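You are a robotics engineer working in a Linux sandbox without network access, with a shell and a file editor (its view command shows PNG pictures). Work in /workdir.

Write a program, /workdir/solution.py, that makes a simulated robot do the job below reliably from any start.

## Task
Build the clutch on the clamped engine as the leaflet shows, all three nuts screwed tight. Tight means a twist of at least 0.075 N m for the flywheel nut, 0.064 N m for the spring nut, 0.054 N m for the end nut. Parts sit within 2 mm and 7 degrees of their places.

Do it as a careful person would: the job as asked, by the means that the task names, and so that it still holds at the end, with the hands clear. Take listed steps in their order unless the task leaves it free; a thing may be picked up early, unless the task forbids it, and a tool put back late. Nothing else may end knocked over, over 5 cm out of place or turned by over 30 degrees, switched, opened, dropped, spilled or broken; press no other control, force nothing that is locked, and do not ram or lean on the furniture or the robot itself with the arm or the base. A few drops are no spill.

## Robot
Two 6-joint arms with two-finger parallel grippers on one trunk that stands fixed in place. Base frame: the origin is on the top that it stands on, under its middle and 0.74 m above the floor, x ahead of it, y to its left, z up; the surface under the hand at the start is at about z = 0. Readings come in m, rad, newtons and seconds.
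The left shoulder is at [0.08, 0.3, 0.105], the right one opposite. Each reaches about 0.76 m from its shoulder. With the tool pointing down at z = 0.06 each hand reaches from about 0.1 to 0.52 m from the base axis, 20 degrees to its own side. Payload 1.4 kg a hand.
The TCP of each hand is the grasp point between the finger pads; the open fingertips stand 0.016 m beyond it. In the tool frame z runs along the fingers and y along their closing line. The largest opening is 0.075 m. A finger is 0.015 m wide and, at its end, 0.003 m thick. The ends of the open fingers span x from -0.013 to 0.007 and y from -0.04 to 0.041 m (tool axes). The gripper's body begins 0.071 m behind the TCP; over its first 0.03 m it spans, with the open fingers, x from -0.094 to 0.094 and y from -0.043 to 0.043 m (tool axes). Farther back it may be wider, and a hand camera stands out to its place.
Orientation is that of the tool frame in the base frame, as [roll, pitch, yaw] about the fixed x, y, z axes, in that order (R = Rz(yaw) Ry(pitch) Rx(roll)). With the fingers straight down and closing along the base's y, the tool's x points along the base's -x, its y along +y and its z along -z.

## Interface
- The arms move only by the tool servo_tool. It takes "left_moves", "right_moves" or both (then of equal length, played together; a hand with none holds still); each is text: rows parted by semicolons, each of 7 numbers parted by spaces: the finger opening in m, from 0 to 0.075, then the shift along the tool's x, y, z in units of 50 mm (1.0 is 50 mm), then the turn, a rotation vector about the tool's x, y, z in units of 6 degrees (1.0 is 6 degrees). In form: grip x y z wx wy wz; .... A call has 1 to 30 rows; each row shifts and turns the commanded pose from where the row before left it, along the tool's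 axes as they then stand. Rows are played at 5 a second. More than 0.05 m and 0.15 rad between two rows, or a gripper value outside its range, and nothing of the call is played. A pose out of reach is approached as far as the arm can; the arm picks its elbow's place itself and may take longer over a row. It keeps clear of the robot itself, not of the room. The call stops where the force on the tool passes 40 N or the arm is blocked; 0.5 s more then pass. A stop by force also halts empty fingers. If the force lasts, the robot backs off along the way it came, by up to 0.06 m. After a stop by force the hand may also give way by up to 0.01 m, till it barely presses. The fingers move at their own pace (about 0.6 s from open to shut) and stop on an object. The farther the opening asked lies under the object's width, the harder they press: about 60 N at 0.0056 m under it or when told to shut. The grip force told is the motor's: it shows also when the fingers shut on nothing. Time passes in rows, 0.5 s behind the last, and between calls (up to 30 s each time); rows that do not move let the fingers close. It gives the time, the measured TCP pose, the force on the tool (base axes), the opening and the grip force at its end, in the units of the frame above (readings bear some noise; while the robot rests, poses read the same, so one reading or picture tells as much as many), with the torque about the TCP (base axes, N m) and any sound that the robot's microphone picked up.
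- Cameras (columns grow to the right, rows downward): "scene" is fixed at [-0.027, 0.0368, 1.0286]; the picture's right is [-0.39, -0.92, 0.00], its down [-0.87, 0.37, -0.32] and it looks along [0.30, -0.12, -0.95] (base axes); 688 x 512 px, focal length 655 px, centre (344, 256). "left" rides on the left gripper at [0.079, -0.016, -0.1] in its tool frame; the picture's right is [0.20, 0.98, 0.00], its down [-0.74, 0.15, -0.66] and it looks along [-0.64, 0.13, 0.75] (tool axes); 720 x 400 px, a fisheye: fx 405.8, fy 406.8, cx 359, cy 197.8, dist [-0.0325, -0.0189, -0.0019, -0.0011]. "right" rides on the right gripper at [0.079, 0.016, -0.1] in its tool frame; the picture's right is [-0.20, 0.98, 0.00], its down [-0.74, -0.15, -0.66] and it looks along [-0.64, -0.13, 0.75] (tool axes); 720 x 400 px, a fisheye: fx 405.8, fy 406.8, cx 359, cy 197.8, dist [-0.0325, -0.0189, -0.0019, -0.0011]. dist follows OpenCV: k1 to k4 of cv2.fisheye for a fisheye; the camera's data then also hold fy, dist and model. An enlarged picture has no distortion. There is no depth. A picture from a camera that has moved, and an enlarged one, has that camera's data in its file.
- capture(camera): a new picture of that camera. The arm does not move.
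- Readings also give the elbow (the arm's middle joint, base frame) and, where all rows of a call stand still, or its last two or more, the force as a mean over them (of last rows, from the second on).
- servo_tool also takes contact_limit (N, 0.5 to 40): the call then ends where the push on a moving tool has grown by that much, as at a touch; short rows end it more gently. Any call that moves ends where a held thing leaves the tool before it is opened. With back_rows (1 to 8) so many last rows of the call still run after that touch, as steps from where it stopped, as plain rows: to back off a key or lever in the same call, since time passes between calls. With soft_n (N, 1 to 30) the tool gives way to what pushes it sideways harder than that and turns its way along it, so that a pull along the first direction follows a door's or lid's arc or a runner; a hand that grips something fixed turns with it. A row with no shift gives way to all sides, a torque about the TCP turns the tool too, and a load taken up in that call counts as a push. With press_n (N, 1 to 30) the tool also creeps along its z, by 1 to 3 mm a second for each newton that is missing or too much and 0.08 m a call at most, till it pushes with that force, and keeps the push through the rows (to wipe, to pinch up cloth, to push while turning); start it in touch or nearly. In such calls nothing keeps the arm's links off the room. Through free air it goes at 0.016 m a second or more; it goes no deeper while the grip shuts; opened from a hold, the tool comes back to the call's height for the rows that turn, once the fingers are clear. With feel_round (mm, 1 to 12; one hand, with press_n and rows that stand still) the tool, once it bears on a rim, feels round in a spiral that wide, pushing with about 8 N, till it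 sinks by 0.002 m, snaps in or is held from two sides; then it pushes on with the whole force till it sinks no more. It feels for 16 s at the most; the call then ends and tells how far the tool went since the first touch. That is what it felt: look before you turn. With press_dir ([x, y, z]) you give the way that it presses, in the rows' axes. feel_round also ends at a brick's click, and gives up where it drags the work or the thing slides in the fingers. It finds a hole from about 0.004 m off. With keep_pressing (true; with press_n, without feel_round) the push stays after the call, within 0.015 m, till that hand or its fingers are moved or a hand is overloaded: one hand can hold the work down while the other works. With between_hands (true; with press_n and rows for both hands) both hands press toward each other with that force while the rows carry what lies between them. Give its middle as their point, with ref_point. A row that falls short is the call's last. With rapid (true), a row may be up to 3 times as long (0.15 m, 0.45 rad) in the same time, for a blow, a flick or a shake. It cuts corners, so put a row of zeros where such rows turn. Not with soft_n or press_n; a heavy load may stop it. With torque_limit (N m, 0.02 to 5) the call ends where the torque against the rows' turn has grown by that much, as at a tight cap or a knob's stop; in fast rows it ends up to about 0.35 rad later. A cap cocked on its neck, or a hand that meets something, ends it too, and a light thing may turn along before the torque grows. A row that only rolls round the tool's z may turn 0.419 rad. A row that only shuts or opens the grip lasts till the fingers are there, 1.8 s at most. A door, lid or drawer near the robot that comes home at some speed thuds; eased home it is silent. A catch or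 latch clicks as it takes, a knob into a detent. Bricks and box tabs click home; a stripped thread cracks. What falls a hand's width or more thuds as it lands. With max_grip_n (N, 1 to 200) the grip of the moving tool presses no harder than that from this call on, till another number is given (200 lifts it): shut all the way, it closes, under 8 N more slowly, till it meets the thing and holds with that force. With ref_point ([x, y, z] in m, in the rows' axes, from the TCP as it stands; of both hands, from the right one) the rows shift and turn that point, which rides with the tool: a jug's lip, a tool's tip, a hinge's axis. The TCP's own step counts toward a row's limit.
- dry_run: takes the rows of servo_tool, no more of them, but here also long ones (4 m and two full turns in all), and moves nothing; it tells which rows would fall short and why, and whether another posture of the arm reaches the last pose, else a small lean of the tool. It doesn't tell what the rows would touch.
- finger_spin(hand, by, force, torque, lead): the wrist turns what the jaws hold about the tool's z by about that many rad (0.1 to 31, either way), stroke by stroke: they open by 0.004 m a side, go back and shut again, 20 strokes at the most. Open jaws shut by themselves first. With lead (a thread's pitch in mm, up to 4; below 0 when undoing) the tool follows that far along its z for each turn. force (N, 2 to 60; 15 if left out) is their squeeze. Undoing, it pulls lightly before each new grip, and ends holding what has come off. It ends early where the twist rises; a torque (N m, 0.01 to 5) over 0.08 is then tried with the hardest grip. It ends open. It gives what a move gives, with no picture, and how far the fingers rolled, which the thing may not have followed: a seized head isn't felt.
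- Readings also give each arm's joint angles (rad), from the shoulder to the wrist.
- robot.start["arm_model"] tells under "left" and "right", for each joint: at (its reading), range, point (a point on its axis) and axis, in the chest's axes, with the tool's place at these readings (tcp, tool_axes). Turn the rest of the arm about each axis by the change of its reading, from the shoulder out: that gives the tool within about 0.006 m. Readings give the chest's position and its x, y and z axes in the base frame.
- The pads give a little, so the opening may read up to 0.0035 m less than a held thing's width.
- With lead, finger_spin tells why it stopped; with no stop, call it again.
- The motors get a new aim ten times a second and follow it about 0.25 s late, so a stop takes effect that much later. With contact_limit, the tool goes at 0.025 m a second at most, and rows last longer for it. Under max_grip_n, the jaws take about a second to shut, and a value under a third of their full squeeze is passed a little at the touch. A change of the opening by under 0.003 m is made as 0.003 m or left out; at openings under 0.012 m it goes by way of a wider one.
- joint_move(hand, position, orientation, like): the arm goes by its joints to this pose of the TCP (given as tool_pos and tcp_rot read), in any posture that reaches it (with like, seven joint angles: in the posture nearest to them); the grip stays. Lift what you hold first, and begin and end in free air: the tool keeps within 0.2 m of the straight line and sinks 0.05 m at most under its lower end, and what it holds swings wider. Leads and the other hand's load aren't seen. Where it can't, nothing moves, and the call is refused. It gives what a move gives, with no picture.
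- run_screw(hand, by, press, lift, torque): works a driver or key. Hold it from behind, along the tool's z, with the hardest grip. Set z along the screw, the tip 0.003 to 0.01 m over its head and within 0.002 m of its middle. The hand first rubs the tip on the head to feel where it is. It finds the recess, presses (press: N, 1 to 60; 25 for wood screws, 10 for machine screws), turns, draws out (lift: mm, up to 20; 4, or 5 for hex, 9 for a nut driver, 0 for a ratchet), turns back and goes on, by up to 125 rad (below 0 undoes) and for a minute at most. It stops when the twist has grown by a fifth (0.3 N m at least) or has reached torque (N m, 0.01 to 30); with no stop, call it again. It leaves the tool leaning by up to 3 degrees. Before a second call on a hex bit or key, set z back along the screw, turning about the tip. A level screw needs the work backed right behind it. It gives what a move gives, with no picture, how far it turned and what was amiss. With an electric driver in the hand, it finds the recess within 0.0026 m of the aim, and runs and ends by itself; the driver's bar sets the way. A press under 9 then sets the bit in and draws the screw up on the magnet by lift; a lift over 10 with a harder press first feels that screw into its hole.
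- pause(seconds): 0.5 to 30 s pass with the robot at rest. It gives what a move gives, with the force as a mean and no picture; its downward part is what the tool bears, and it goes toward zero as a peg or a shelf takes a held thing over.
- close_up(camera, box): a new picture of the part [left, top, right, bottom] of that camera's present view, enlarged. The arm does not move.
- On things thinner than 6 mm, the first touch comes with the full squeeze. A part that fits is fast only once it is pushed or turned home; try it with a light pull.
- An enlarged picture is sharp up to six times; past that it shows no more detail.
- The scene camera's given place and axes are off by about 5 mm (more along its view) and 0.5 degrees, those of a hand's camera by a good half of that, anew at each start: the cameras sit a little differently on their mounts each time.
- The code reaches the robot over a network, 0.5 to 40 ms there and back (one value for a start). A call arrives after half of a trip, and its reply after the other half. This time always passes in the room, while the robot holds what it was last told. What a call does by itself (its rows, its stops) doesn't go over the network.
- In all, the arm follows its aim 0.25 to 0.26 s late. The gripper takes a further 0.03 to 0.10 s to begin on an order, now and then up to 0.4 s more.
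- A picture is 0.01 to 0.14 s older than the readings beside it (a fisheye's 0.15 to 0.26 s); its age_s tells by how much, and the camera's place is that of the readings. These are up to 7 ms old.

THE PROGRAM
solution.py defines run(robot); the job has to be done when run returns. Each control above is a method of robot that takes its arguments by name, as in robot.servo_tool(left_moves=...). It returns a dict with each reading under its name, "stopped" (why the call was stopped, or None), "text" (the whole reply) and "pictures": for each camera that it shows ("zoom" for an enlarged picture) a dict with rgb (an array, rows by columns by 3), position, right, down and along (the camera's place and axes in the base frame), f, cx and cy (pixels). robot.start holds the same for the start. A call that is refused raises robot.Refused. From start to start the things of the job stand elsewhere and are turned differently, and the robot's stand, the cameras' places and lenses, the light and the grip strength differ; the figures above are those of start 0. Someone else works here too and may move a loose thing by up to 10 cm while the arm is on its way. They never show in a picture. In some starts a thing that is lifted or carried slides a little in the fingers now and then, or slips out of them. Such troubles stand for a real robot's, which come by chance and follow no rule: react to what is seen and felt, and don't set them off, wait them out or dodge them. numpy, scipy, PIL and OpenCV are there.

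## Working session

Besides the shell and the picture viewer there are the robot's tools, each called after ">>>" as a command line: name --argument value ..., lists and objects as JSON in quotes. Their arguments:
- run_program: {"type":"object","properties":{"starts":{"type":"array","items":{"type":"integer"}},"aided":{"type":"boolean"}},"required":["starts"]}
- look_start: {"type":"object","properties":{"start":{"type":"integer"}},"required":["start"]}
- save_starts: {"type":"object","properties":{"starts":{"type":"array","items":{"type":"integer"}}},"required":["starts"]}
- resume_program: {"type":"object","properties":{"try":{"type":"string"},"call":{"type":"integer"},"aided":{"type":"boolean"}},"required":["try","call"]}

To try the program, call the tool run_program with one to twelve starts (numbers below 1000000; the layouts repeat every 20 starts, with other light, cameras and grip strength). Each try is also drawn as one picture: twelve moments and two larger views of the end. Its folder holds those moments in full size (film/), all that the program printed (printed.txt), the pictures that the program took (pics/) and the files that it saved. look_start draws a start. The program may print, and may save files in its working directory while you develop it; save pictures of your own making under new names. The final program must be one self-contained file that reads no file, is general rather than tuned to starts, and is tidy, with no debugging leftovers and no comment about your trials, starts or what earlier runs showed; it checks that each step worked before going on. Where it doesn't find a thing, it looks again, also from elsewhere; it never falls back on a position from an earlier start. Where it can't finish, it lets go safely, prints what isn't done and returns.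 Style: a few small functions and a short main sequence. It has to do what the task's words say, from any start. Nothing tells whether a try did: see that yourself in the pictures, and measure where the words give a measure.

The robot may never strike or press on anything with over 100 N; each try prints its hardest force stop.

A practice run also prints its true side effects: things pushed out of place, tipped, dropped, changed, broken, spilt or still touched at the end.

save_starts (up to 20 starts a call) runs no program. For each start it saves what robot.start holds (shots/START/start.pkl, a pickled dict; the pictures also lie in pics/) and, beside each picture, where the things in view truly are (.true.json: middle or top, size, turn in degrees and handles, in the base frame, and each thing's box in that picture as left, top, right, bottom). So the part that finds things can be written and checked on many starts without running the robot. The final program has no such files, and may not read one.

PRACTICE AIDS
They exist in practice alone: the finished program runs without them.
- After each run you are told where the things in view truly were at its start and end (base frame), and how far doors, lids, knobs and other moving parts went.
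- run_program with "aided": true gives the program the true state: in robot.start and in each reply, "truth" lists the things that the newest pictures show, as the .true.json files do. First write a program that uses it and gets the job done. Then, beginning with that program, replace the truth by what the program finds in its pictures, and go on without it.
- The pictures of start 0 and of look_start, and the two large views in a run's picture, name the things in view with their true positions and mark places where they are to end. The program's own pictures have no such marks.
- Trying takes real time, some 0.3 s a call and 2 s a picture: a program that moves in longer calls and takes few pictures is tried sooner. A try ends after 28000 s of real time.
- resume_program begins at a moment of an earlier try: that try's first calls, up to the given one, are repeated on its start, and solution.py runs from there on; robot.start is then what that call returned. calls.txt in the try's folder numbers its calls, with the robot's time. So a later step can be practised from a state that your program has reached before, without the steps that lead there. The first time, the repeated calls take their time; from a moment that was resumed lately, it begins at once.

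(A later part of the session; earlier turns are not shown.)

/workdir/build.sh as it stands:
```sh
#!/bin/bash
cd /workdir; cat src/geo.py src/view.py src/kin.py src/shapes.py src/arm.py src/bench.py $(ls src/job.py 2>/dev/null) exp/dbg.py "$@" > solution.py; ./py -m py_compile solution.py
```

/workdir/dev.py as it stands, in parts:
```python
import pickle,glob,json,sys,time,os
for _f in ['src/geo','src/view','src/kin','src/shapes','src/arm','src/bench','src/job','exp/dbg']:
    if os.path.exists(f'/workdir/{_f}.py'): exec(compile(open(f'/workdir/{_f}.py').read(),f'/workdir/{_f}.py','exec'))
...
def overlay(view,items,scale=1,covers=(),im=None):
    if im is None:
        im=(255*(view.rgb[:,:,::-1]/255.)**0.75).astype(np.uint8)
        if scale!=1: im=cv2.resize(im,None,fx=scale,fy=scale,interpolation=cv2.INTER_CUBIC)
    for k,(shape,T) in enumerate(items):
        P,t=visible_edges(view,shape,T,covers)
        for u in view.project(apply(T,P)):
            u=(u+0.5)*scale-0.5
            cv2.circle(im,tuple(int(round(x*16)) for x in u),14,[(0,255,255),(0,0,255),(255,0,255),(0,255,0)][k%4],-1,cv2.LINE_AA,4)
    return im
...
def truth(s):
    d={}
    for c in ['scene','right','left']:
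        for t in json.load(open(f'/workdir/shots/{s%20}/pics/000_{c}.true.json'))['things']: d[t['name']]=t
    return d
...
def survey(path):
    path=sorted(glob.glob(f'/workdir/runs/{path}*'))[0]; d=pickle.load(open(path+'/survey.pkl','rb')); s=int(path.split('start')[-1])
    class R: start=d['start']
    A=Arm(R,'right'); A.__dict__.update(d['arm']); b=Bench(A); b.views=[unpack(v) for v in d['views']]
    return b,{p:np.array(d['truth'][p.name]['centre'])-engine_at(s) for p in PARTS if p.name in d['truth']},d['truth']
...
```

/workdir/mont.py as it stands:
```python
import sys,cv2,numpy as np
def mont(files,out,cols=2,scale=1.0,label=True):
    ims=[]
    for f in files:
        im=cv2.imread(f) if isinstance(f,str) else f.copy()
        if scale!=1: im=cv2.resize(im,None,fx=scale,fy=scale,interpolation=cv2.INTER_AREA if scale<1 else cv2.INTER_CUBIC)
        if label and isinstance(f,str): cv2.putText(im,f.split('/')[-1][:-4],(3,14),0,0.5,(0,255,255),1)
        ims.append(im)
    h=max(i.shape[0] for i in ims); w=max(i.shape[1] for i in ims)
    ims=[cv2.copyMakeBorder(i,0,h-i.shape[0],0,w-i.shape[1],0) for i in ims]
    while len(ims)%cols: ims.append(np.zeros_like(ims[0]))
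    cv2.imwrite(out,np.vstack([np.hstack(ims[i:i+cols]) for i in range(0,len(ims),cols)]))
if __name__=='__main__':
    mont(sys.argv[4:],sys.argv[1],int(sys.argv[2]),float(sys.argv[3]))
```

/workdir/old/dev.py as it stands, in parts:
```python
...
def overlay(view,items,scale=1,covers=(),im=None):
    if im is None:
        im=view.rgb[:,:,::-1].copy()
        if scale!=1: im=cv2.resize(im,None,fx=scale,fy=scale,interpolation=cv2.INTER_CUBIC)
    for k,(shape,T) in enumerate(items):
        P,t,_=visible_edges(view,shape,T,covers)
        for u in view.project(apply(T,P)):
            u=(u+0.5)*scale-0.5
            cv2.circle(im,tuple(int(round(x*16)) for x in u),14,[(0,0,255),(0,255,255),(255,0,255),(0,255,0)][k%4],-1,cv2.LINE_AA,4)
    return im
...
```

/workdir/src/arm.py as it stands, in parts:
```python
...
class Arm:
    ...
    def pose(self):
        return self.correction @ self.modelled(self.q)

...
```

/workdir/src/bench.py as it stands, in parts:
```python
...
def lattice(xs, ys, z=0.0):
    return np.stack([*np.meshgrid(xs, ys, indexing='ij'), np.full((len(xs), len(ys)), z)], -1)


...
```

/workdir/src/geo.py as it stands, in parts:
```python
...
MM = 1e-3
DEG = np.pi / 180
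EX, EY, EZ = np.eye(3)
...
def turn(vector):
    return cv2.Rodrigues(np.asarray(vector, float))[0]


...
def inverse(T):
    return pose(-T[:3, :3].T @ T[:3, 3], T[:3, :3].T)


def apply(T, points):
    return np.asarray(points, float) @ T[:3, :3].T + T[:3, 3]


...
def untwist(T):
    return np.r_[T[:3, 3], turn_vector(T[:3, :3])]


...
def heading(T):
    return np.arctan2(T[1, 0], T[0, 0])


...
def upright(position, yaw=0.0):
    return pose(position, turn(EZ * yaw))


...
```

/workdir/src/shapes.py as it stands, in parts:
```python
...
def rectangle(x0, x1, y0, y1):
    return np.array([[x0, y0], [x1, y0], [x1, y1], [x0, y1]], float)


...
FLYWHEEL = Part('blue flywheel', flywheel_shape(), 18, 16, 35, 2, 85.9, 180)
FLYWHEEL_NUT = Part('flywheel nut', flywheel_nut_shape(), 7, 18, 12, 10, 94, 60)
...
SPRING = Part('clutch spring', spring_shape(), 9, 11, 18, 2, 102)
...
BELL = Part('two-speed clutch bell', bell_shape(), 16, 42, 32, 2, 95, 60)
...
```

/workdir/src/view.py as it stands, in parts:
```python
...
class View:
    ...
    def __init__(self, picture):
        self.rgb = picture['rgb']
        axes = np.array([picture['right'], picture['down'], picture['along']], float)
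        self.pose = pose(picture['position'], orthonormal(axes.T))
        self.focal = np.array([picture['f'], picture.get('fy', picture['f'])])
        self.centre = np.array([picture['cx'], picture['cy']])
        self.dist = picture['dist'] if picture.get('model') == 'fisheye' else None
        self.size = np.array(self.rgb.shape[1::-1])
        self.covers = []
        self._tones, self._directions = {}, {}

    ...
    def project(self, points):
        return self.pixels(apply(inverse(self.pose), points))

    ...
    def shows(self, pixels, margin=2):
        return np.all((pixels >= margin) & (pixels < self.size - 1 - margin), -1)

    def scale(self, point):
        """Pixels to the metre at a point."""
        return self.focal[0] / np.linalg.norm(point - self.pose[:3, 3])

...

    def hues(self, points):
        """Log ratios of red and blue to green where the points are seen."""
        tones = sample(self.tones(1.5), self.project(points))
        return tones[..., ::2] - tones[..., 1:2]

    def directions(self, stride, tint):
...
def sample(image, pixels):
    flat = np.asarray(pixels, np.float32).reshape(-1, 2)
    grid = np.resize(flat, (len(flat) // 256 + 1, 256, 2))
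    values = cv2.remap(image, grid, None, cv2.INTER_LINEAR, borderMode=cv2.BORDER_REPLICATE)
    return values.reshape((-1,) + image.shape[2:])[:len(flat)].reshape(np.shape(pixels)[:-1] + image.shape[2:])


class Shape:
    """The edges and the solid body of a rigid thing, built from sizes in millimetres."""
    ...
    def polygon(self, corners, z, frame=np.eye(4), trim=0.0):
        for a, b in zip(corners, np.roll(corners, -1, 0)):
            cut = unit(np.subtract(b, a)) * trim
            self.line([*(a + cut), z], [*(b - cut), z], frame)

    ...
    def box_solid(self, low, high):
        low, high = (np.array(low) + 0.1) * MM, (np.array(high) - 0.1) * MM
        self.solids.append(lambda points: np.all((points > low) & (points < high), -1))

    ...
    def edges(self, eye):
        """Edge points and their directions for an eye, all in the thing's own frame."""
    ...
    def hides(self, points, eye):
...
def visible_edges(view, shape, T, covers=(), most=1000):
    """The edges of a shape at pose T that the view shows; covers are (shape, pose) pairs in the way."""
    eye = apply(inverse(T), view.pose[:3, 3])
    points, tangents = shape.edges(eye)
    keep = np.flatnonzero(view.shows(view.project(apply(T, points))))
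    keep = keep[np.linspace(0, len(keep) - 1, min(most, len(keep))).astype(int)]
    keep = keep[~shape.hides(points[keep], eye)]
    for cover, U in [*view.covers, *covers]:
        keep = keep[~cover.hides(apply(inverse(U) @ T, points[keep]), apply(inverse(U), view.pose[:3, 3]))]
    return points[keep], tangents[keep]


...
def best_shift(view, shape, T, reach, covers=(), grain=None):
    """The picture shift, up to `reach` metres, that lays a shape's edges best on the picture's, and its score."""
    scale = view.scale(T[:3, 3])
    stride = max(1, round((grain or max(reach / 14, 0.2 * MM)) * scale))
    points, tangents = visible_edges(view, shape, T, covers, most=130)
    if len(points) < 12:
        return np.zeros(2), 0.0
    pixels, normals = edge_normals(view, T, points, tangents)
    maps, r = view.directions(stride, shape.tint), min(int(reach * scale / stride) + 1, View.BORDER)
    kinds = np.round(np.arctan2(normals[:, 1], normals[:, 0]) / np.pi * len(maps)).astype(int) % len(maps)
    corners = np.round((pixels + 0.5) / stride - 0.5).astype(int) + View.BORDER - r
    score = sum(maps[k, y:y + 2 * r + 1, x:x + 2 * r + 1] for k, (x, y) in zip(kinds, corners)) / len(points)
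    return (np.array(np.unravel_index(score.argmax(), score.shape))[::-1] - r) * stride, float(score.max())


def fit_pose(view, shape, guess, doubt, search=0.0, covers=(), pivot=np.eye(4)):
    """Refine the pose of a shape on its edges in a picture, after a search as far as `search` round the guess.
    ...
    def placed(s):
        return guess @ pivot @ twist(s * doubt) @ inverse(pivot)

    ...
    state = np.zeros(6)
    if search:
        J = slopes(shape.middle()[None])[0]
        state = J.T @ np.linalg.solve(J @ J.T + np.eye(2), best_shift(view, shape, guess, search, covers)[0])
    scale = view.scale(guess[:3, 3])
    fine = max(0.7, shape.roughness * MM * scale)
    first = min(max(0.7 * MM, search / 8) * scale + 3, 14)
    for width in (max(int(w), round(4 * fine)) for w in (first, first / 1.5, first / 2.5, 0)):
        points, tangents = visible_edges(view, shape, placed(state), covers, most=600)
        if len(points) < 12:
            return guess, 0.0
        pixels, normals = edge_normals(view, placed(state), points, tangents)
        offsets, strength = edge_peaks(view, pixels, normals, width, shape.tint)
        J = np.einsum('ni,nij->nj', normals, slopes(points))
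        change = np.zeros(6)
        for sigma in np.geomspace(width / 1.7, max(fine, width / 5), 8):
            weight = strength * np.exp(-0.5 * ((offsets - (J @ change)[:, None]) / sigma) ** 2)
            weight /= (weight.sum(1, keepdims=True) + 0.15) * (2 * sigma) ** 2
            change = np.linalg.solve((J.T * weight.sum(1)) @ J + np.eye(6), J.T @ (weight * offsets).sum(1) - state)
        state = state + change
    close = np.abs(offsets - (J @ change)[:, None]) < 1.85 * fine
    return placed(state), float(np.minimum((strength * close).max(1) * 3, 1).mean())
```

```bash
cd /workdir && ls runs/022_start0 | head -30; grep -v "^$" runs/022_start0/log.txt | cut -c1-190 | head -120; ./py -c "
from dev import *
print(list(truth(0).keys()))"
```

```text
calls.txt
film
film.png
log.txt
pic047.pkl
pic048.pkl
pic049.pkl
pic050.pkl
pic051.pkl
pic052.pkl
pic053.pkl
pic054.pkl
pic055.pkl
pic056.pkl
pic057.pkl
pic058.pkl
pic059.pkl
pic060.pkl
pic061.pkl
pic062.pkl
pic063.pkl
pic064.pkl
pic065.pkl
pic066.pkl
pic067.pkl
pic068.pkl
pic069.pkl
pic070.pkl
pic071.pkl
pic072.pkl
clutch spring grasp yaw/lean 135.0 10.0
  above 0.92 [-0.96  1.23  0.93 -1.12 -0.37  0.  ]
  near 0.93 [-0.24  1.24 -0.45 -0.4   0.11  0.  ]
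  at [ 0.36 -0.18 -0.05  0.05  0.01 -0.1 ]
  width 0.0169 14.3 [0.11 0.61 0.55]
  held 0.86 moved [-0.8   0.6   0.16 -0.11  2.11  0.  ] y 0.07 axis y -1.57
  held 0.85 moved [-0.06  0.16 -0.3  -0.41 -0.31  0.  ] y -0.0 axis y -1.64
  engine 0.92 [ 1.1   0.87 -0.32  0.09  0.08 -0.13]
  off [-0.33 -0.74 -1.91 -0.52 -0.65 -0.01]
  engine 0.9 [-0.08 -0.03  0.03 -0.05 -0.01  0.03]
  off [ 0.48 -0.11 -0.14 -0.08 -0.12 -0.02]
  engine 0.9 [ 0.04 -0.02  0.04  0.07 -0.01  0.04]
  off [-0.21 -0.71  0.65 -0.08  0.36  0.11]
  engine 0.9 [ 0.05 -0.04 -0.14 -0.08  0.06 -0.01]
  off [0.61 0.01 0.74 0.03 0.01 0.07]
  engine 0.9 [ 0.07 -0.29  0.13  0.   -0.01  0.04]
  off [0.32 0.25 0.5  0.04 0.02 0.03]
  lower to 115.0 None [ 1.04  0.15  1.15 -0.11 -0.3  -0.1 ] F [4.2 3.5 3.2] 
  engine 0.91 [-0.59 -0.04  0.54 -0.   -0.07  0.02]
  off [ 0.24  0.35 -0.31 -0.11 -0.13  0.01]
  engine 0.92 [-0.04 -0.09  0.01  0.04  0.01  0.02]
  off [-0.02  0.26 -0.23 -0.13 -0.04  0.01]
  held 0.72 moved [ 0.16 -0.34  0.41 -0.03  0.32  0.  ] y 0.09 axis y -1.88
  lower to 106.0 None [-0.06 -0.04  3.86 -0.04  0.04  0.01] F [3.2 2.2 4.3] 
  lower to 99.0 None [-0.55 -0.55  9.99  0.68  0.77  0.08] F [1.8 1.9 9.4] 
  placed 0.67 [   2.05    1.25   99.14   -1.73    0.75 -105.  ] {'name': 'clutch spring', 'centre': [0.335, -0.13, 0.107], 'size': [0.018, 0.018, 0.011], 'yaw': -108.0, 'tilt': 0, 'foot_top_
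STATE clutch_spring call 382
spring nut grasp yaw/lean 105.0 10.0
  above 0.75 [ 2.16  2.27 -1.32 -0.23 -0.3  -0.01]
  near 0.8 [ 0.31 -0.3   0.26 -0.    0.02  0.  ]
  at [-0.33  0.38  0.02 -0.01  0.14  0.14]
  width 0.0187 22.7 [0.   0.13 0.1 ]
  held 0.85 moved [-0.36 -0.59  0.76  0.33 -0.1   0.  ] y 0.21 axis y 0.22
  held 0.89 moved [-0.01  0.1  -0.15  0.18  0.2  -0.  ] y 0.18 axis y 0.08
  engine 0.87 [ 0.89  0.05 -0.28  0.04  0.09 -0.04]
  off [ 1.17 -2.19 -1.55 -0.36 -0.18  0.12]
  engine 0.88 [ 0.22 -0.21  0.14  0.01  0.02  0.12]
  off [ 0.08 -1.29 -1.17 -0.12  0.01 -0.15]
  engine 0.89 [ 0.1   0.46 -0.26 -0.02 -0.08 -0.11]
  off [-0.51  0.82  1.85  0.42 -0.02  0.11]
  engine 0.89 [-0.21  0.31  0.02  0.01  0.06 -0.1 ]
  off [-0.82  0.32  1.38  0.1   0.04  0.23]
  engine 0.87 [-0.16  0.19  0.21 -0.04 -0.01  0.  ]
  off [-0.66  0.7  -0.91 -0.03  0.16 -0.04]
  lower to 142.0 None [0.32 0.53 0.9  0.05 0.07 0.06] F [0.3 1.  0.8] 
  lower to 135.0 None [-0.12  0.6  -0.12 -0.06  0.04  0.06] F [1.6 1.1 1.1] 
  lower to 117.0 None [ 0.25  0.52  1.55 -0.11  0.03 -0.06] F [0.8 1.1 1.1] 
  lower to 110.0 None [-0.17  0.42  7.66  0.82  0.28  0.01] F [2.3 2.2 5.5] 
  placed 0.83 [  0.06   0.24 118.04  -0.33  -0.11 -74.99] {'name': 'spring nut', 'centre': [0.335, -0.13, 0.122], 'size': [0.02, 0.02, 0.008], 'yaw': -75.0, 'tilt': 0, 'foot_top_z': [0.118, 
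STATE loose_spring call 414
  learn 0.83 [ 0.16  0.03 -0.27  0.    0.06 -0.15]
0 None 0.0189 lag -0.28 tz 0.07 [] | fit 0.7 [ -0.76   1.77 117.56] 92.0 [0.118, 0.126] fly -113.0
1 None 0.0189 lag -0.86 tz 0.0 [] | fit 0.67 [ -0.98   1.42 116.98] -100.0 [0.117, 0.125] fly -113.0
2 None 0.0189 lag -0.81 tz 0.09 [] | fit 0.67 [ -0.46   1.56 116.68] 64.0 [0.117, 0.125] fly -113.0
3 None 0.0187 lag -0.69 tz 0.07 [] | fit 0.7 [ -1.07   1.23 116.79] -129.0 [0.117, 0.125] fly -113.0
4 None 0.0187 lag -0.44 tz 0.05 [] | fit 0.69 [ -1.06   1.07 116.14] 38.0 [0.116, 0.124] fly -113.0
5 None 0.019 lag -0.46 tz 0.09 [] | fit 0.66 [ -0.77   1.31 114.8 ] -156.0 [0.116, 0.124] fly -113.0
6 None 0.0189 lag -0.69 tz 0.08 [] | fit 0.69 [ -0.8    1.35 114.4 ] 11.0 [0.115, 0.123] fly -113.0
7 None 0.0187 lag -0.86 tz 0.03 [] | fit 0.76 [ -0.99   1.79 114.34] 177.0 [0.115, 0.123] fly -113.0
8 None 0.0189 lag -0.86 tz 0.06 [] | fit 0.73 [ -1.26   1.77 113.93] -14.0 [0.114, 0.122] fly -113.0
9 None 0.0189 lag -0.69 tz 0.09 [] | fit 0.67 [ -0.39   1.89 113.89] 151.0 [0.114, 0.122] fly -113.0
10 None 0.0189 lag -0.74 tz 0.06 [] | fit 0.73 [ -1.06   1.75 113.15] -43.0 [0.114, 0.122] fly -113.0
11 None 0.0189 lag -1.37 tz 0.27 [] | fit 0.73 [ -1.2    1.85 113.1 ] -75.0 [0.113, 0.121] fly -113.0
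12 None 0.0189 lag -1.66 tz 0.26 [] | fit 0.72 [ -1.14   1.34 113.2 ] -75.0 [0.113, 0.121] fly -113.0
STATE spring_nut call 511
two-speed clutch bell grasp yaw/lean 315.0 10.0
  above 0.84 [ 0.3  -0.21  1.86  0.09 -0.65 -0.8 ]
  near 0.85 [-0.55 -0.38  0.2   0.05  0.07  0.75]
  at [ 1.53 -0.79  0.57 -0.09  0.22 -0.17]
  width 0.0315 21.0 [ 0.03  0.1  -0.06]
  held 0.86 moved [-0.31  0.2   0.17  0.01 -0.01 -0.35] y 0.22 axis y 0.04
  held 0.82 moved [ 0.06 -0.15 -0.23  0.03  0.07  0.07] y 0.16 axis y 0.07
  engine 0.87 [ 0.88  1.01 -0.22 -0.02  0.15 -0.2 ]
  off [ 0.2   2.78 -0.94  0.    0.23  0.22]
  engine 0.82 [ 0.25  0.17  0.1   0.06 -0.09  0.04]
  off [-1.01  0.6   0.45  0.01  0.04  0.09]
  engine 0.86 [-0.02  0.01 -0.18 -0.08  0.    0.07]
  off [ 1.85 -1.45  0.49 -0.09 -0.34 -0.11]
  engine 0.84 [-0.23 -0.02  0.04 -0.02  0.06 -0.11]
  off [-1.17  0.59 -1.36  0.4   0.3   0.03]
  engine 0.85 [ 0.46 -1.63  0.06  0.03 -0.05  0.25]
  off [-0.92 -0.57 -1.    0.04  0.25 -0.14]
  lower to 142.0 None [-0.33  0.05  1.63 -0.16 -0.19 -0.1 ] F [1.9 0.3 1.2] 
  lower to 135.0 None [ 0.51 -0.32  2.61 -0.16 -0.19 -0.1 ] F [ 1.3 -0.8 -0.2] 
  lower to 99.0 None [-0.27 -0.03  1.58 -0.05 -0.07 -0.22] F [2.3 0.2 0.9] 
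  lower to 92.0 None [-0.12  0.41  3.26 -0.13 -0.23 -0.15] F [1.1 0.5 1.6] 
  placed 0.8 [-0.36 -0.41 95.16  0.09  0.14 74.72] {'name': 'two-speed clutch bell', 'centre': [0.335, -0.13, 0.117], 'size': [0.032, 0.032, 0.042], 'yaw': 75.0, 'tilt': 0, 'foot_top_z': [0.
STATE two-speed_clutch_bell call 548
large pinion grasp yaw/lean 254.99999999999997 10.0
  above 0.87 [-1.49  0.96 -0.29  0.07  0.36  0.06]
  near 0.85 [-0.28  0.17  0.31 -0.06 -0.02  0.01]
  at [ 0.17  0.08  0.03 -0.19  0.14 -0.23]
  width 0.0237 21.8 [0.63 0.21 0.19]
  held 0.86 moved [0.8  0.2  0.24 0.11 0.13 0.1 ] y 0.34 axis y 0.18
  held 0.85 moved [-0.07 -0.17 -0.19  0.07 -0.13  0.01] y 0.31 axis y 0.07
  engine 0.87 [ 1.04  0.11 -0.14 -0.06 -0.01  0.01]
  off [ 0.19  1.94 -0.91  0.36 -0.23 -0.36]
  engine 0.85 [ 0.1  -0.23  0.06 -0.01  0.13 -0.01]
  off [-0.29  0.6   0.08  0.13 -0.13 -0.06]
  engine 0.87 [-0.03 -0.07 -0.19  0.09 -0.06  0.03]
  off [-0.72 -0.72  0.17 -0.15  0.14 -0.13]
  engine 0.89 [-0.02  0.23  0.11 -0.06  0.01 -0.02]
  off [ 0.64 -0.39  0.66 -0.1   0.07  0.25]
  engine 0.89 [-0.12  0.47 -0.03 -0.03  0.05 -0.05]
  off [ 0.28 -0.95 -0.27 -0.03  0.14  0.28]
  lower to 140.0 None [ 0.33 -0.17 -0.01  0.02 -0.04 -0.09] F [5.  2.4 2.8] 
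  engine 0.86 [ 0.29  0.1   0.05 -0.03 -0.08 -0.01]
  off [ 0.22  0.18 -0.51 -0.17 -0.02 -0.08]
  held 0.83 moved [-0.01 -0.03 -0.02  0.08 -0.05  0.04] y 0.31 axis y 0.04
  lower to 127.0 None [ 0.45  0.83  0.18  0.14 -0.16 -0.13] F [2.  0.9 0.6] 
  lower to 120.0 None [ 0.38  0.8   3.55 -0.23 -0.   -0.13] F [2.6 2.2 3.6] 
  placed 0.76 [ -1.03   0.16 123.64   0.14   0.01 135.07] {'name': 'large pinion', 'centre': [0.334, -0.13, 0.127], 'size': [0.025, 0.025, 0.007], 'yaw': 135.0, 'tilt': 0, 'foot_top_z': [0.1
STATE large_pinion call 586
small pinion grasp yaw/lean 254.99999999999997 10.0
  above 1.0 [-0.07 -1.21  0.6  -0.15 -0.2   0.11]
  near 0.98 [-0.68  0.46  0.55  0.01 -0.03 -0.13]
  at [-0.21  0.11  1.22  0.03 -0.12  0.09]
  width 0.0191 21.9 [-0.4  -0.42 -0.32]
  held 0.86 moved [ 0.71  0.62  0.23  0.15  0.04 -0.1 ] y 0.35 axis y 0.07
  held 0.96 moved [-0.12 -0.26 -0.31 -0.05 -0.07  0.05] y 0.3 axis y -0.01
['brass collet', 'blue flywheel', 'pressure plate', 'yellow clutch shoe', 'clutch spring', 'two-speed clutch bell', 'large pinion', 'small pinion', 'flywheel nut', 'spring nut', 'end nut', 'short coil spring', 'thin spring collar', 'thick spring collar', 'long coil spring', 'spring cup']
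```

```bash
cd /workdir && ./py - <<'E'
s=open('src/view.py').read()
s=s.replace('''    """The edges of a shape at pose T that the view shows; covers are (shape, pose) pairs in the way."""
    eye = apply(inverse(T), view.pose[:3, 3])
    points, tangents = shape.edges(eye)
    keep = np.flatnonzero(view.shows(view.project(apply(T, points))))
    keep = keep[np.linspace(0, len(keep) - 1, min(most, len(keep))).astype(int)]
    keep = keep[~shape.hides(points[keep], eye)]
    for cover, U in [*view.covers, *covers]:
        keep = keep[~cover.hides(apply(inverse(U) @ T, points[keep]), apply(inverse(U), view.pose[:3, 3]))]
    return points[keep], tangents[keep]
''','''    """The edges of a shape at pose T that the view shows, and their share of those that face it.

    The covers are (shape, pose) pairs that may be in the way.
    """
    eye = apply(inverse(T), view.pose[:3, 3])
    points, tangents = shape.edges(eye)
    keep = np.linspace(0, len(points) - 1, min(most, len(points))).astype(int)
    facing = keep[~shape.hides(points[keep], eye)]
    keep = facing[view.shows(view.project(apply(T, points[facing])))]
    for cover, U in [*view.covers, *covers]:
        keep = keep[~cover.hides(apply(inverse(U) @ T, points[keep]), apply(inverse(U), view.pose[:3, 3]))]
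    return points[keep], tangents[keep], len(keep) / max(len(facing), 1)
''')
s=s.replace("""    points, tangents = visible_edges(view, shape, T, covers, most=130)
""","""    points, tangents, share = visible_edges(view, shape, T, covers, most=130)
""")
s=s.replace("""    return (np.array(np.unravel_index(score.argmax(), score.shape))[::-1] - r) * stride, float(score.max())
""","""    return (np.array(np.unravel_index(score.argmax(), score.shape))[::-1] - r) * stride, score.max() * min(1, share / 0.7)
""")
s=s.replace("points, tangents = visible_edges(view, shape, placed(state), covers, most=600)","points, tangents, share = visible_edges(view, shape, placed(state), covers, most=600)")
s=s.replace("return placed(state), float(np.minimum((strength * close).max(1) * 3, 1).mean())","return placed(state), np.minimum((strength * close).max(1) * 3, 1).mean() * min(1, share / 0.3)")
s=s.replace('''    def hues(self, points):
        """Log ratios of red and blue to green where the points are seen."""
        tones = sample(self.tones(1.5), self.project(points))
        return tones[..., ::2] - tones[..., 1:2]
''','''    def colours(self):
        """The log ratios of red and of blue to green, and the lightness against the picture's median."""
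        if self._colours is None:
            red, green, blue = np.moveaxis(self.tones(1.5), -1, 0)
            light = (red + green + blue) / 3
            self._colours = np.dstack([red - green, blue - green, light - np.median(light)])
        return self._colours
''').replace("self._tones, self._directions = {}, {}","self._tones, self._directions, self._colours = {}, {}, None")
open('src/view.py','w').write(s)
d=open('dev.py').read().replace("P,t=visible_edges(view,shape,T,covers)","P,t,_=visible_edges(view,shape,T,covers)").replace("'src/bench','src/job'","'src/bench','src/find','src/job'")
open('dev.py','w').write(d)
E
cat > /tmp/g.py <<'E'
from dev import *
CELL=2*MM
XS,YS=np.arange(-0.3,0.32,CELL),np.arange(-0.42,0.42,CELL)
GROUND=lattice(XS,YS)
def ground_map(views):
    seen=[(v.shows(px),sample(v.colours(),px)[...,:2]) for v in views for px in [v.project(GROUND)]]
    hues=np.concatenate([h[s] for s,h in seen]); mat=np.median(hues[(hues.max(1)<-0.04)&(hues.min(1)>-0.35)],0)
    bare=np.any([s&(np.linalg.norm(h-mat,axis=-1)<0.08) for s,h in seen],0)
    return np.float32(np.any([s for s,_ in seen],0)-2.0*bare),mat
def footprint(ground,half):
    best=(0,None)
    steps=np.arange(-int(np.hypot(*half)/CELL)-6,int(np.hypot(*half)/CELL)+7)*CELL
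    for yaw in np.arange(-45,46,1.5)*DEG:
        out=(np.abs(lattice(steps,steps)@turn(EZ*yaw))[...,:2]-half).max(-1)+1*MM
        k=np.float32(-np.sign(out)*(np.abs(out)<10*MM))
        sc=cv2.filter2D(ground,-1,k/np.abs(k).sum(),borderType=cv2.BORDER_CONSTANT)
        if sc.max()>best[0]: best=(sc.max(),upright(GROUND.reshape(-1,3)[sc.argmax()],yaw))
    return best
ims=[]
for run in ['024_start15','024_start16','024_start12','024_start8','024_start3','024_start9','024_start19']:
    b,C,T=survey(run); t=time.time()
    g,mat=ground_map(b.views); im=np.uint8(np.dstack([g*80+128]*3)); t1=time.time()-t
    g[(np.abs(GROUND[...,0]-0.011)<0.055)&(np.abs(GROUND[...,1])<0.062)]=0
    out=[]
    for half in ((0.078,0.055),(0.078,0.055),(0.06,0.2125)):
        sc,P=footprint(g if half[1]<0.1 else g*(GROUND[...,0]>0.1),np.array(half)); out.append((round(float(sc),2),(P[:2,3]*1000).round(),round(heading(P)/DEG)))
        g[(np.abs(apply(inverse(P),GROUND))[...,:2]<np.add(half,0.004)).all(-1)]=0
        c=apply(P,np.c_[rectangle(-half[0],half[0],-half[1],half[1]),np.zeros(4)]); cv2.polylines(im,[np.int32(np.c_[(c[:,1]-YS[0])/CELL,(c[:,0]-XS[0])/CELL].round())],True,(0,0,255))
        if half[1]<0.1:
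            pegs=apply(P,lattice([-0.05,0,0.05],[-0.026,0.026]).reshape(-1,3)); out.append([round(np.linalg.norm((pegs-c)[:,:2],axis=1).min()*1000,1) for p,c in C.items() if np.linalg.norm((pegs-c)[:,:2],axis=1).min()<0.02])
    cols=YS[(g[(XS>-0.05)&(XS<0.1)]<0).mean(0)>0.15]
    print(run,mat,*out,cols.min().round(3),cols.max().round(3),round(t1,1),round(time.time()-t,1)); ims.append(im[::-1,::-1].copy())
mont(ims,'v/a.png',4)
E
./py /tmp/g.py
```

```text
024_start15 [-0.18 -0.15] (0.77, array([  42., -130.]), 6) [np.float64(3.1), np.float64(2.8), np.float64(3.8)] (0.72, array([-30., 164.]), 10) [np.float64(1.6), np.float64(2.5), np.float64(5.1), np.float64(2.7)] (0.48, array([274.,  -2.]), -9) -0.362 0.346 0.9 2.3
024_start16 [-0.18 -0.11] (0.78, array([ 60., 224.]), -3) [np.float64(7.8), np.float64(8.1), np.float64(8.3), np.float64(7.9)] (0.61, array([  40., -198.]), 4) [np.float64(4.7), np.float64(6.0), np.float64(6.7)] (0.44, array([242., -82.]), 0) -0.362 0.348 0.6 2.1
024_start12 [-0.22 -0.11] (0.89, array([  8., 136.]), 0) [np.float64(3.5), np.float64(3.5), np.float64(3.6), np.float64(3.6)] (0.7, array([  44., -158.]), 26) [np.float64(4.6), np.float64(6.0), np.float64(6.5)] (0.5, array([268., -68.]), 9) -0.366 0.348 0.6 2.0
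024_start8 [-0.17 -0.12] (0.7, array([ -72., -200.]), 13) [np.float64(3.0), np.float64(4.4), np.float64(4.5)] (0.67, array([ 48., 214.]), 16) [np.float64(7.8), np.float64(9.3), np.float64(10.7), np.float64(8.5)] (0.44, array([248., -90.]), -4) -0.368 0.35 0.6 2.1
024_start3 [-0.19 -0.13] (0.87, array([-18., 142.]), -7) [np.float64(2.4), np.float64(1.6), np.float64(2.1), np.float64(1.9)] (0.83, array([  22., -188.]), -34) [np.float64(6.1), np.float64(6.0), np.float64(7.0)] (0.46, array([242., -92.]), 13) -0.366 0.346 0.7 2.1
024_start9 [-0.17 -0.15] (0.75, array([ 64., 134.]), -16) [np.float64(3.9), np.float64(3.2), np.float64(3.0), np.float64(4.0)] (0.55, array([  -2., -194.]), 0) [np.float64(15.2), np.float64(13.2), np.float64(11.3)] (0.5, array([264., -22.]), 0) -0.364 0.342 0.6 1.9
024_start19 [-0.21 -0.12] (0.79, array([-30., 144.]), 30) [np.float64(1.9), np.float64(1.5), np.float64(0.9), np.float64(1.6)] (0.64, array([  26., -196.]), -32) [np.float64(5.3), np.float64(5.3), np.float64(6.2)] (0.48, array([254., -80.]), 0) -0.364 0.342 0.5 1.9
```

View /workdir/v/a.png

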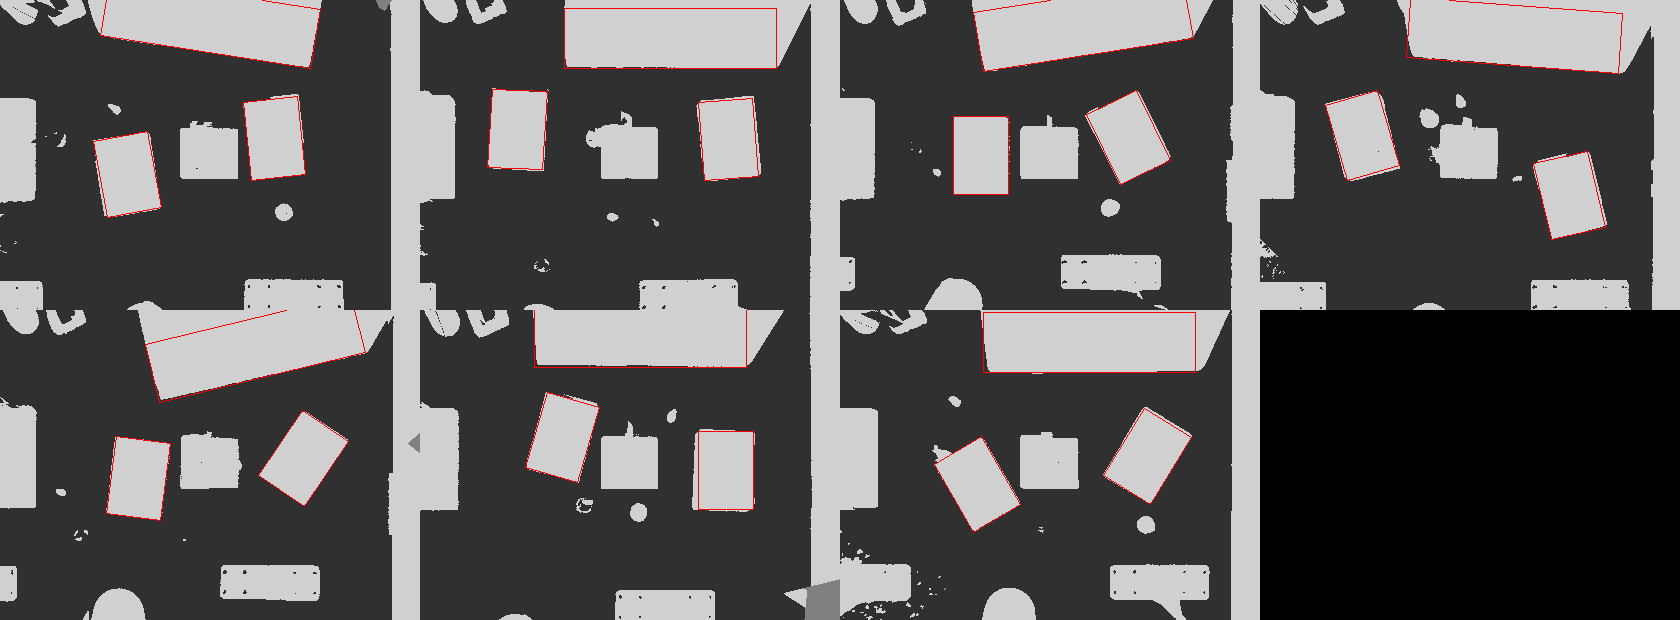

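```bash
cd /workdir && cat > /tmp/g2.py <<'E'
exec(open('/tmp/g.py').read().split('ims=[]')[0])
def tray_shape(a=78,b=55,h=9):
    s=Shape(3.0)
    for z in (0,h): s.polygon(rectangle(-a,a,-b,b),z,trim=6)
    s.box_solid([-a,-b,0],[a,b,h]); return s
ims=[]
for run in ['024_start15','024_start16','024_start12','024_start8','024_start3','024_start9','024_start19']:
    b,C,T=survey(run); t=time.time()
    g,mat=ground_map(b.views)
    g[(np.abs(GROUND[...,0]-0.011)<0.055)&(np.abs(GROUND[...,1])<0.062)]=0
    for half in ((0.078,0.055),(0.078,0.055)):
        sc,P=footprint(g,np.array(half))
        g[(np.abs(apply(inverse(P),GROUND))[...,:2]<np.add(half,0.004)).all(-1)]=0
        sh=tray_shape(); vs=sorted(b.views,key=lambda v:-visible_edges(v,sh,P)[2]*v.scale(P[:3,3]))[:3]
        for v in vs:
            U,q=fit_pose(v,sh,P,np.r_[5*MM,5*MM,2*MM,0.01,0.01,0.03],12*MM)
            loc=[(apply(inverse(U),c)[:2]*1000).round().tolist() for p,c in C.items() if p not in(FLYWHEEL,BELL,SPRING,FLYWHEEL_NUT) and np.abs(apply(inverse(U),c)[:2]).max()<0.07]
            print(run,round(q,2),untwist(U)/U6,loc)
        U,q=fit_pose(vs[0],sh,P,np.r_[5*MM,5*MM,2*MM,0.01,0.01,0.03],12*MM)
        if len(ims)<6: ims.append(cv2.resize(overlay(vs[0],[(sh,U)]),(540,540)))
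mont(ims,'v/a.png',3)
E
./py /tmp/g2.py
```

```text
024_start15 0.91 [  42.33 -130.59   -2.27   -0.28   -0.28    6.  ] [[-52.0, 29.0], [-2.0, 29.0], [48.0, 30.0]]
024_start15 0.92 [  40.91 -128.84   -0.47   -0.04   -0.12    6.09] [[-51.0, 27.0], [-0.0, 27.0], [49.0, 28.0]]
024_start15 0.87 [  41.23 -128.49   -1.04   -0.14    0.29    6.15] [[-51.0, 27.0], [-1.0, 27.0], [48.0, 27.0]]
024_start15 0.91 [-30.79 161.37  -0.98   0.15  -0.04   8.63] [[-50.0, 26.0], [-50.0, -26.0], [49.0, -26.0], [-1.0, 26.0]]
024_start15 0.82 [-32.08 162.4   -1.48   0.19   0.     9.02] [[-49.0, 25.0], [-49.0, -27.0], [50.0, -27.0], [0.0, 25.0]]
024_start15 0.95 [-31.12 160.29   0.59  -0.45   0.14   9.1 ] [[-50.0, 27.0], [-50.0, -25.0], [49.0, -26.0], [-0.0, 27.0]]
024_start16 0.95 [ 52.16 223.28  -1.08   0.72   0.11  -3.04] [[-49.0, 23.0], [-49.0, -29.0], [51.0, -29.0], [1.0, 23.0]]
024_start16 1.0 [ 58.13 218.64  -1.49   0.34  -0.41  -3.57] [[-55.0, 27.0], [-55.0, -25.0], [45.0, -25.0], [-5.0, 27.0]]
024_start16 0.99 [ 53.05 219.51   0.78   0.3   -0.    -3.12] [[-50.0, 27.0], [-50.0, -25.0], [50.0, -26.0], [0.0, 27.0]]
024_start16 0.97 [  39.78 -196.41   -3.3     0.27   -0.43    6.06] [[-52.0, 29.0], [-3.0, 29.0], [47.0, 29.0]]
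024_start16 1.0 [  38.81 -195.98   -1.5    -0.19   -0.02    5.64] [[-52.0, 28.0], [-3.0, 28.0], [48.0, 28.0]]
024_start16 0.97 [  39.75 -199.75   -3.26    0.24   -0.56    6.  ] [[-52.0, 32.0], [-3.0, 32.0], [48.0, 32.0]]
024_start12 0.83 [  4.9  136.85  -1.49   0.07   0.04   0.08] [[-50.0, 25.0], [-50.0, -27.0], [50.0, -26.0], [-0.0, 26.0]]
024_start12 1.0 [  6.   135.88  -1.1    0.29   0.2    0.15] [[-52.0, 26.0], [-52.0, -26.0], [48.0, -25.0], [-2.0, 27.0]]
024_start12 0.89 [  6.5  135.79  -0.61   0.28   0.29  -0.06] [[-52.0, 26.0], [-52.0, -26.0], [48.0, -25.0], [-2.0, 27.0]]
024_start12 0.76 [  41.31 -156.99   -1.43   -0.26    0.13   26.49] [[-48.0, 29.0], [3.0, 30.0], [53.0, 29.0]]
024_start12 0.93 [  43.32 -153.82   -1.35   -0.13    0.06   26.5 ] [[-51.0, 27.0], [-0.0, 28.0], [50.0, 27.0]]
024_start12 1.0 [  43.61 -152.37   -2.73    0.13    0.11   26.29] [[-52.0, 26.0], [-1.0, 27.0], [49.0, 27.0]]
024_start8 0.99 [ -70.71 -197.92   -2.4     0.7    -0.1    14.44] [[-52.0, 28.0], [-3.0, 29.0], [48.0, 28.0]]
024_start8 1.0 [ -71.58 -198.89   -1.44    0.7    -0.27   14.2 ] [[-51.0, 29.0], [-2.0, 29.0], [49.0, 29.0]]
024_start8 0.99 [ -74.26 -200.71    0.     -0.03    0.3    13.8 ] [[-49.0, 29.0], [1.0, 30.0], [51.0, 30.0]]
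024_start8 0.82 [ 44.61 207.87  -1.28   0.37  -0.17  14.7 ] [[-53.0, 27.0], [-53.0, -25.0], [47.0, -25.0], [-3.0, 27.0]]
024_start8 0.98 [ 42.78 212.4   -1.86   0.82   0.01  14.76] [[-52.0, 22.0], [-53.0, -30.0], [48.0, -30.0], [-3.0, 22.0]]
024_start8 0.69 [ 38.91 204.91   0.89  -0.13   0.54  15.52] [[-47.0, 29.0], [-47.0, -23.0], [53.0, -25.0], [3.0, 28.0]]
024_start3 0.89 [-18.45 141.67  -0.68   0.14   0.12  -7.06] [[-52.0, 27.0], [-51.0, -25.0], [48.0, -25.0], [-1.0, 26.0]]
024_start3 0.8 [-19.96 142.59  -0.77   0.07  -0.03  -7.14] [[-50.0, 26.0], [-50.0, -26.0], [50.0, -26.0], [0.0, 26.0]]
024_start3 0.92 [-16.21 142.74  -2.99   0.8   -0.6   -7.61] [[-54.0, 26.0], [-53.0, -27.0], [47.0, -25.0], [-3.0, 25.0]]
024_start3 0.91 [  19.67 -186.05   -0.71   -0.25    0.04  -33.65] [[-52.0, 29.0], [-2.0, 29.0], [48.0, 30.0]]
024_start3 0.98 [  21.19 -183.52   -2.72   -0.01    0.15  -33.58] [[-52.0, 26.0], [-1.0, 26.0], [49.0, 27.0]]
024_start3 0.81 [  22.67 -185.88   -0.37   -0.29   -0.29  -33.71] [[-54.0, 27.0], [-4.0, 27.0], [46.0, 28.0]]
024_start9 0.84 [ 61.53 134.87  -1.55  -0.17   0.04 -15.29] [[-51.0, 26.0], [-51.0, -26.0], [50.0, -26.0], [-1.0, 26.0]]
024_start9 0.99 [ 62.43 132.58  -1.64   0.32   0.27 -15.53] [[-52.0, 28.0], [-52.0, -24.0], [48.0, -23.0], [-3.0, 28.0]]
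024_start9 0.95 [ 62.82 131.38  -2.33  -0.08  -0.08 -15.65] [[-53.0, 28.0], [-53.0, -24.0], [48.0, -22.0], [-3.0, 29.0]]
024_start9 0.99 [  -5.17 -183.9    -1.72   -0.55    0.07   -2.72] [[-51.0, 28.0], [-1.0, 29.0], [49.0, 29.0]]
024_start9 1.0 [  -4.18 -183.36   -2.25   -0.29    0.07   -2.42] [[-52.0, 28.0], [-2.0, 28.0], [48.0, 28.0]]
024_start9 1.0 [  -5.34 -183.08   -1.43   -0.42    0.15   -2.5 ] [[-50.0, 28.0], [-0.0, 28.0], [50.0, 28.0]]
024_start19 0.86 [-30.28 141.71  -0.63  -0.13   0.19  30.22] [[-50.0, 27.0], [-50.0, -25.0], [50.0, -24.0], [0.0, 27.0]]
024_start19 0.99 [-31.72 142.    -1.34   0.03  -0.14  30.09] [[-49.0, 26.0], [-48.0, -26.0], [52.0, -25.0], [1.0, 26.0]]
024_start19 0.91 [-30.17 141.81  -0.27  -0.03   0.21  30.23] [[-51.0, 27.0], [-50.0, -25.0], [50.0, -24.0], [0.0, 27.0]]
024_start19 0.99 [  26.41 -193.6    -0.62    0.07    0.28  -31.27] [[-54.0, 27.0], [-3.0, 27.0], [46.0, 28.0]]
024_start19 0.93 [  25.53 -193.09   -1.42   -0.37   -0.37  -30.71] [[-52.0, 27.0], [-2.0, 27.0], [48.0, 27.0]]
024_start19 1.0 [  25.29 -193.21   -0.36   -0.04    0.03  -31.15] [[-52.0, 27.0], [-2.0, 27.0], [48.0, 28.0]]
```

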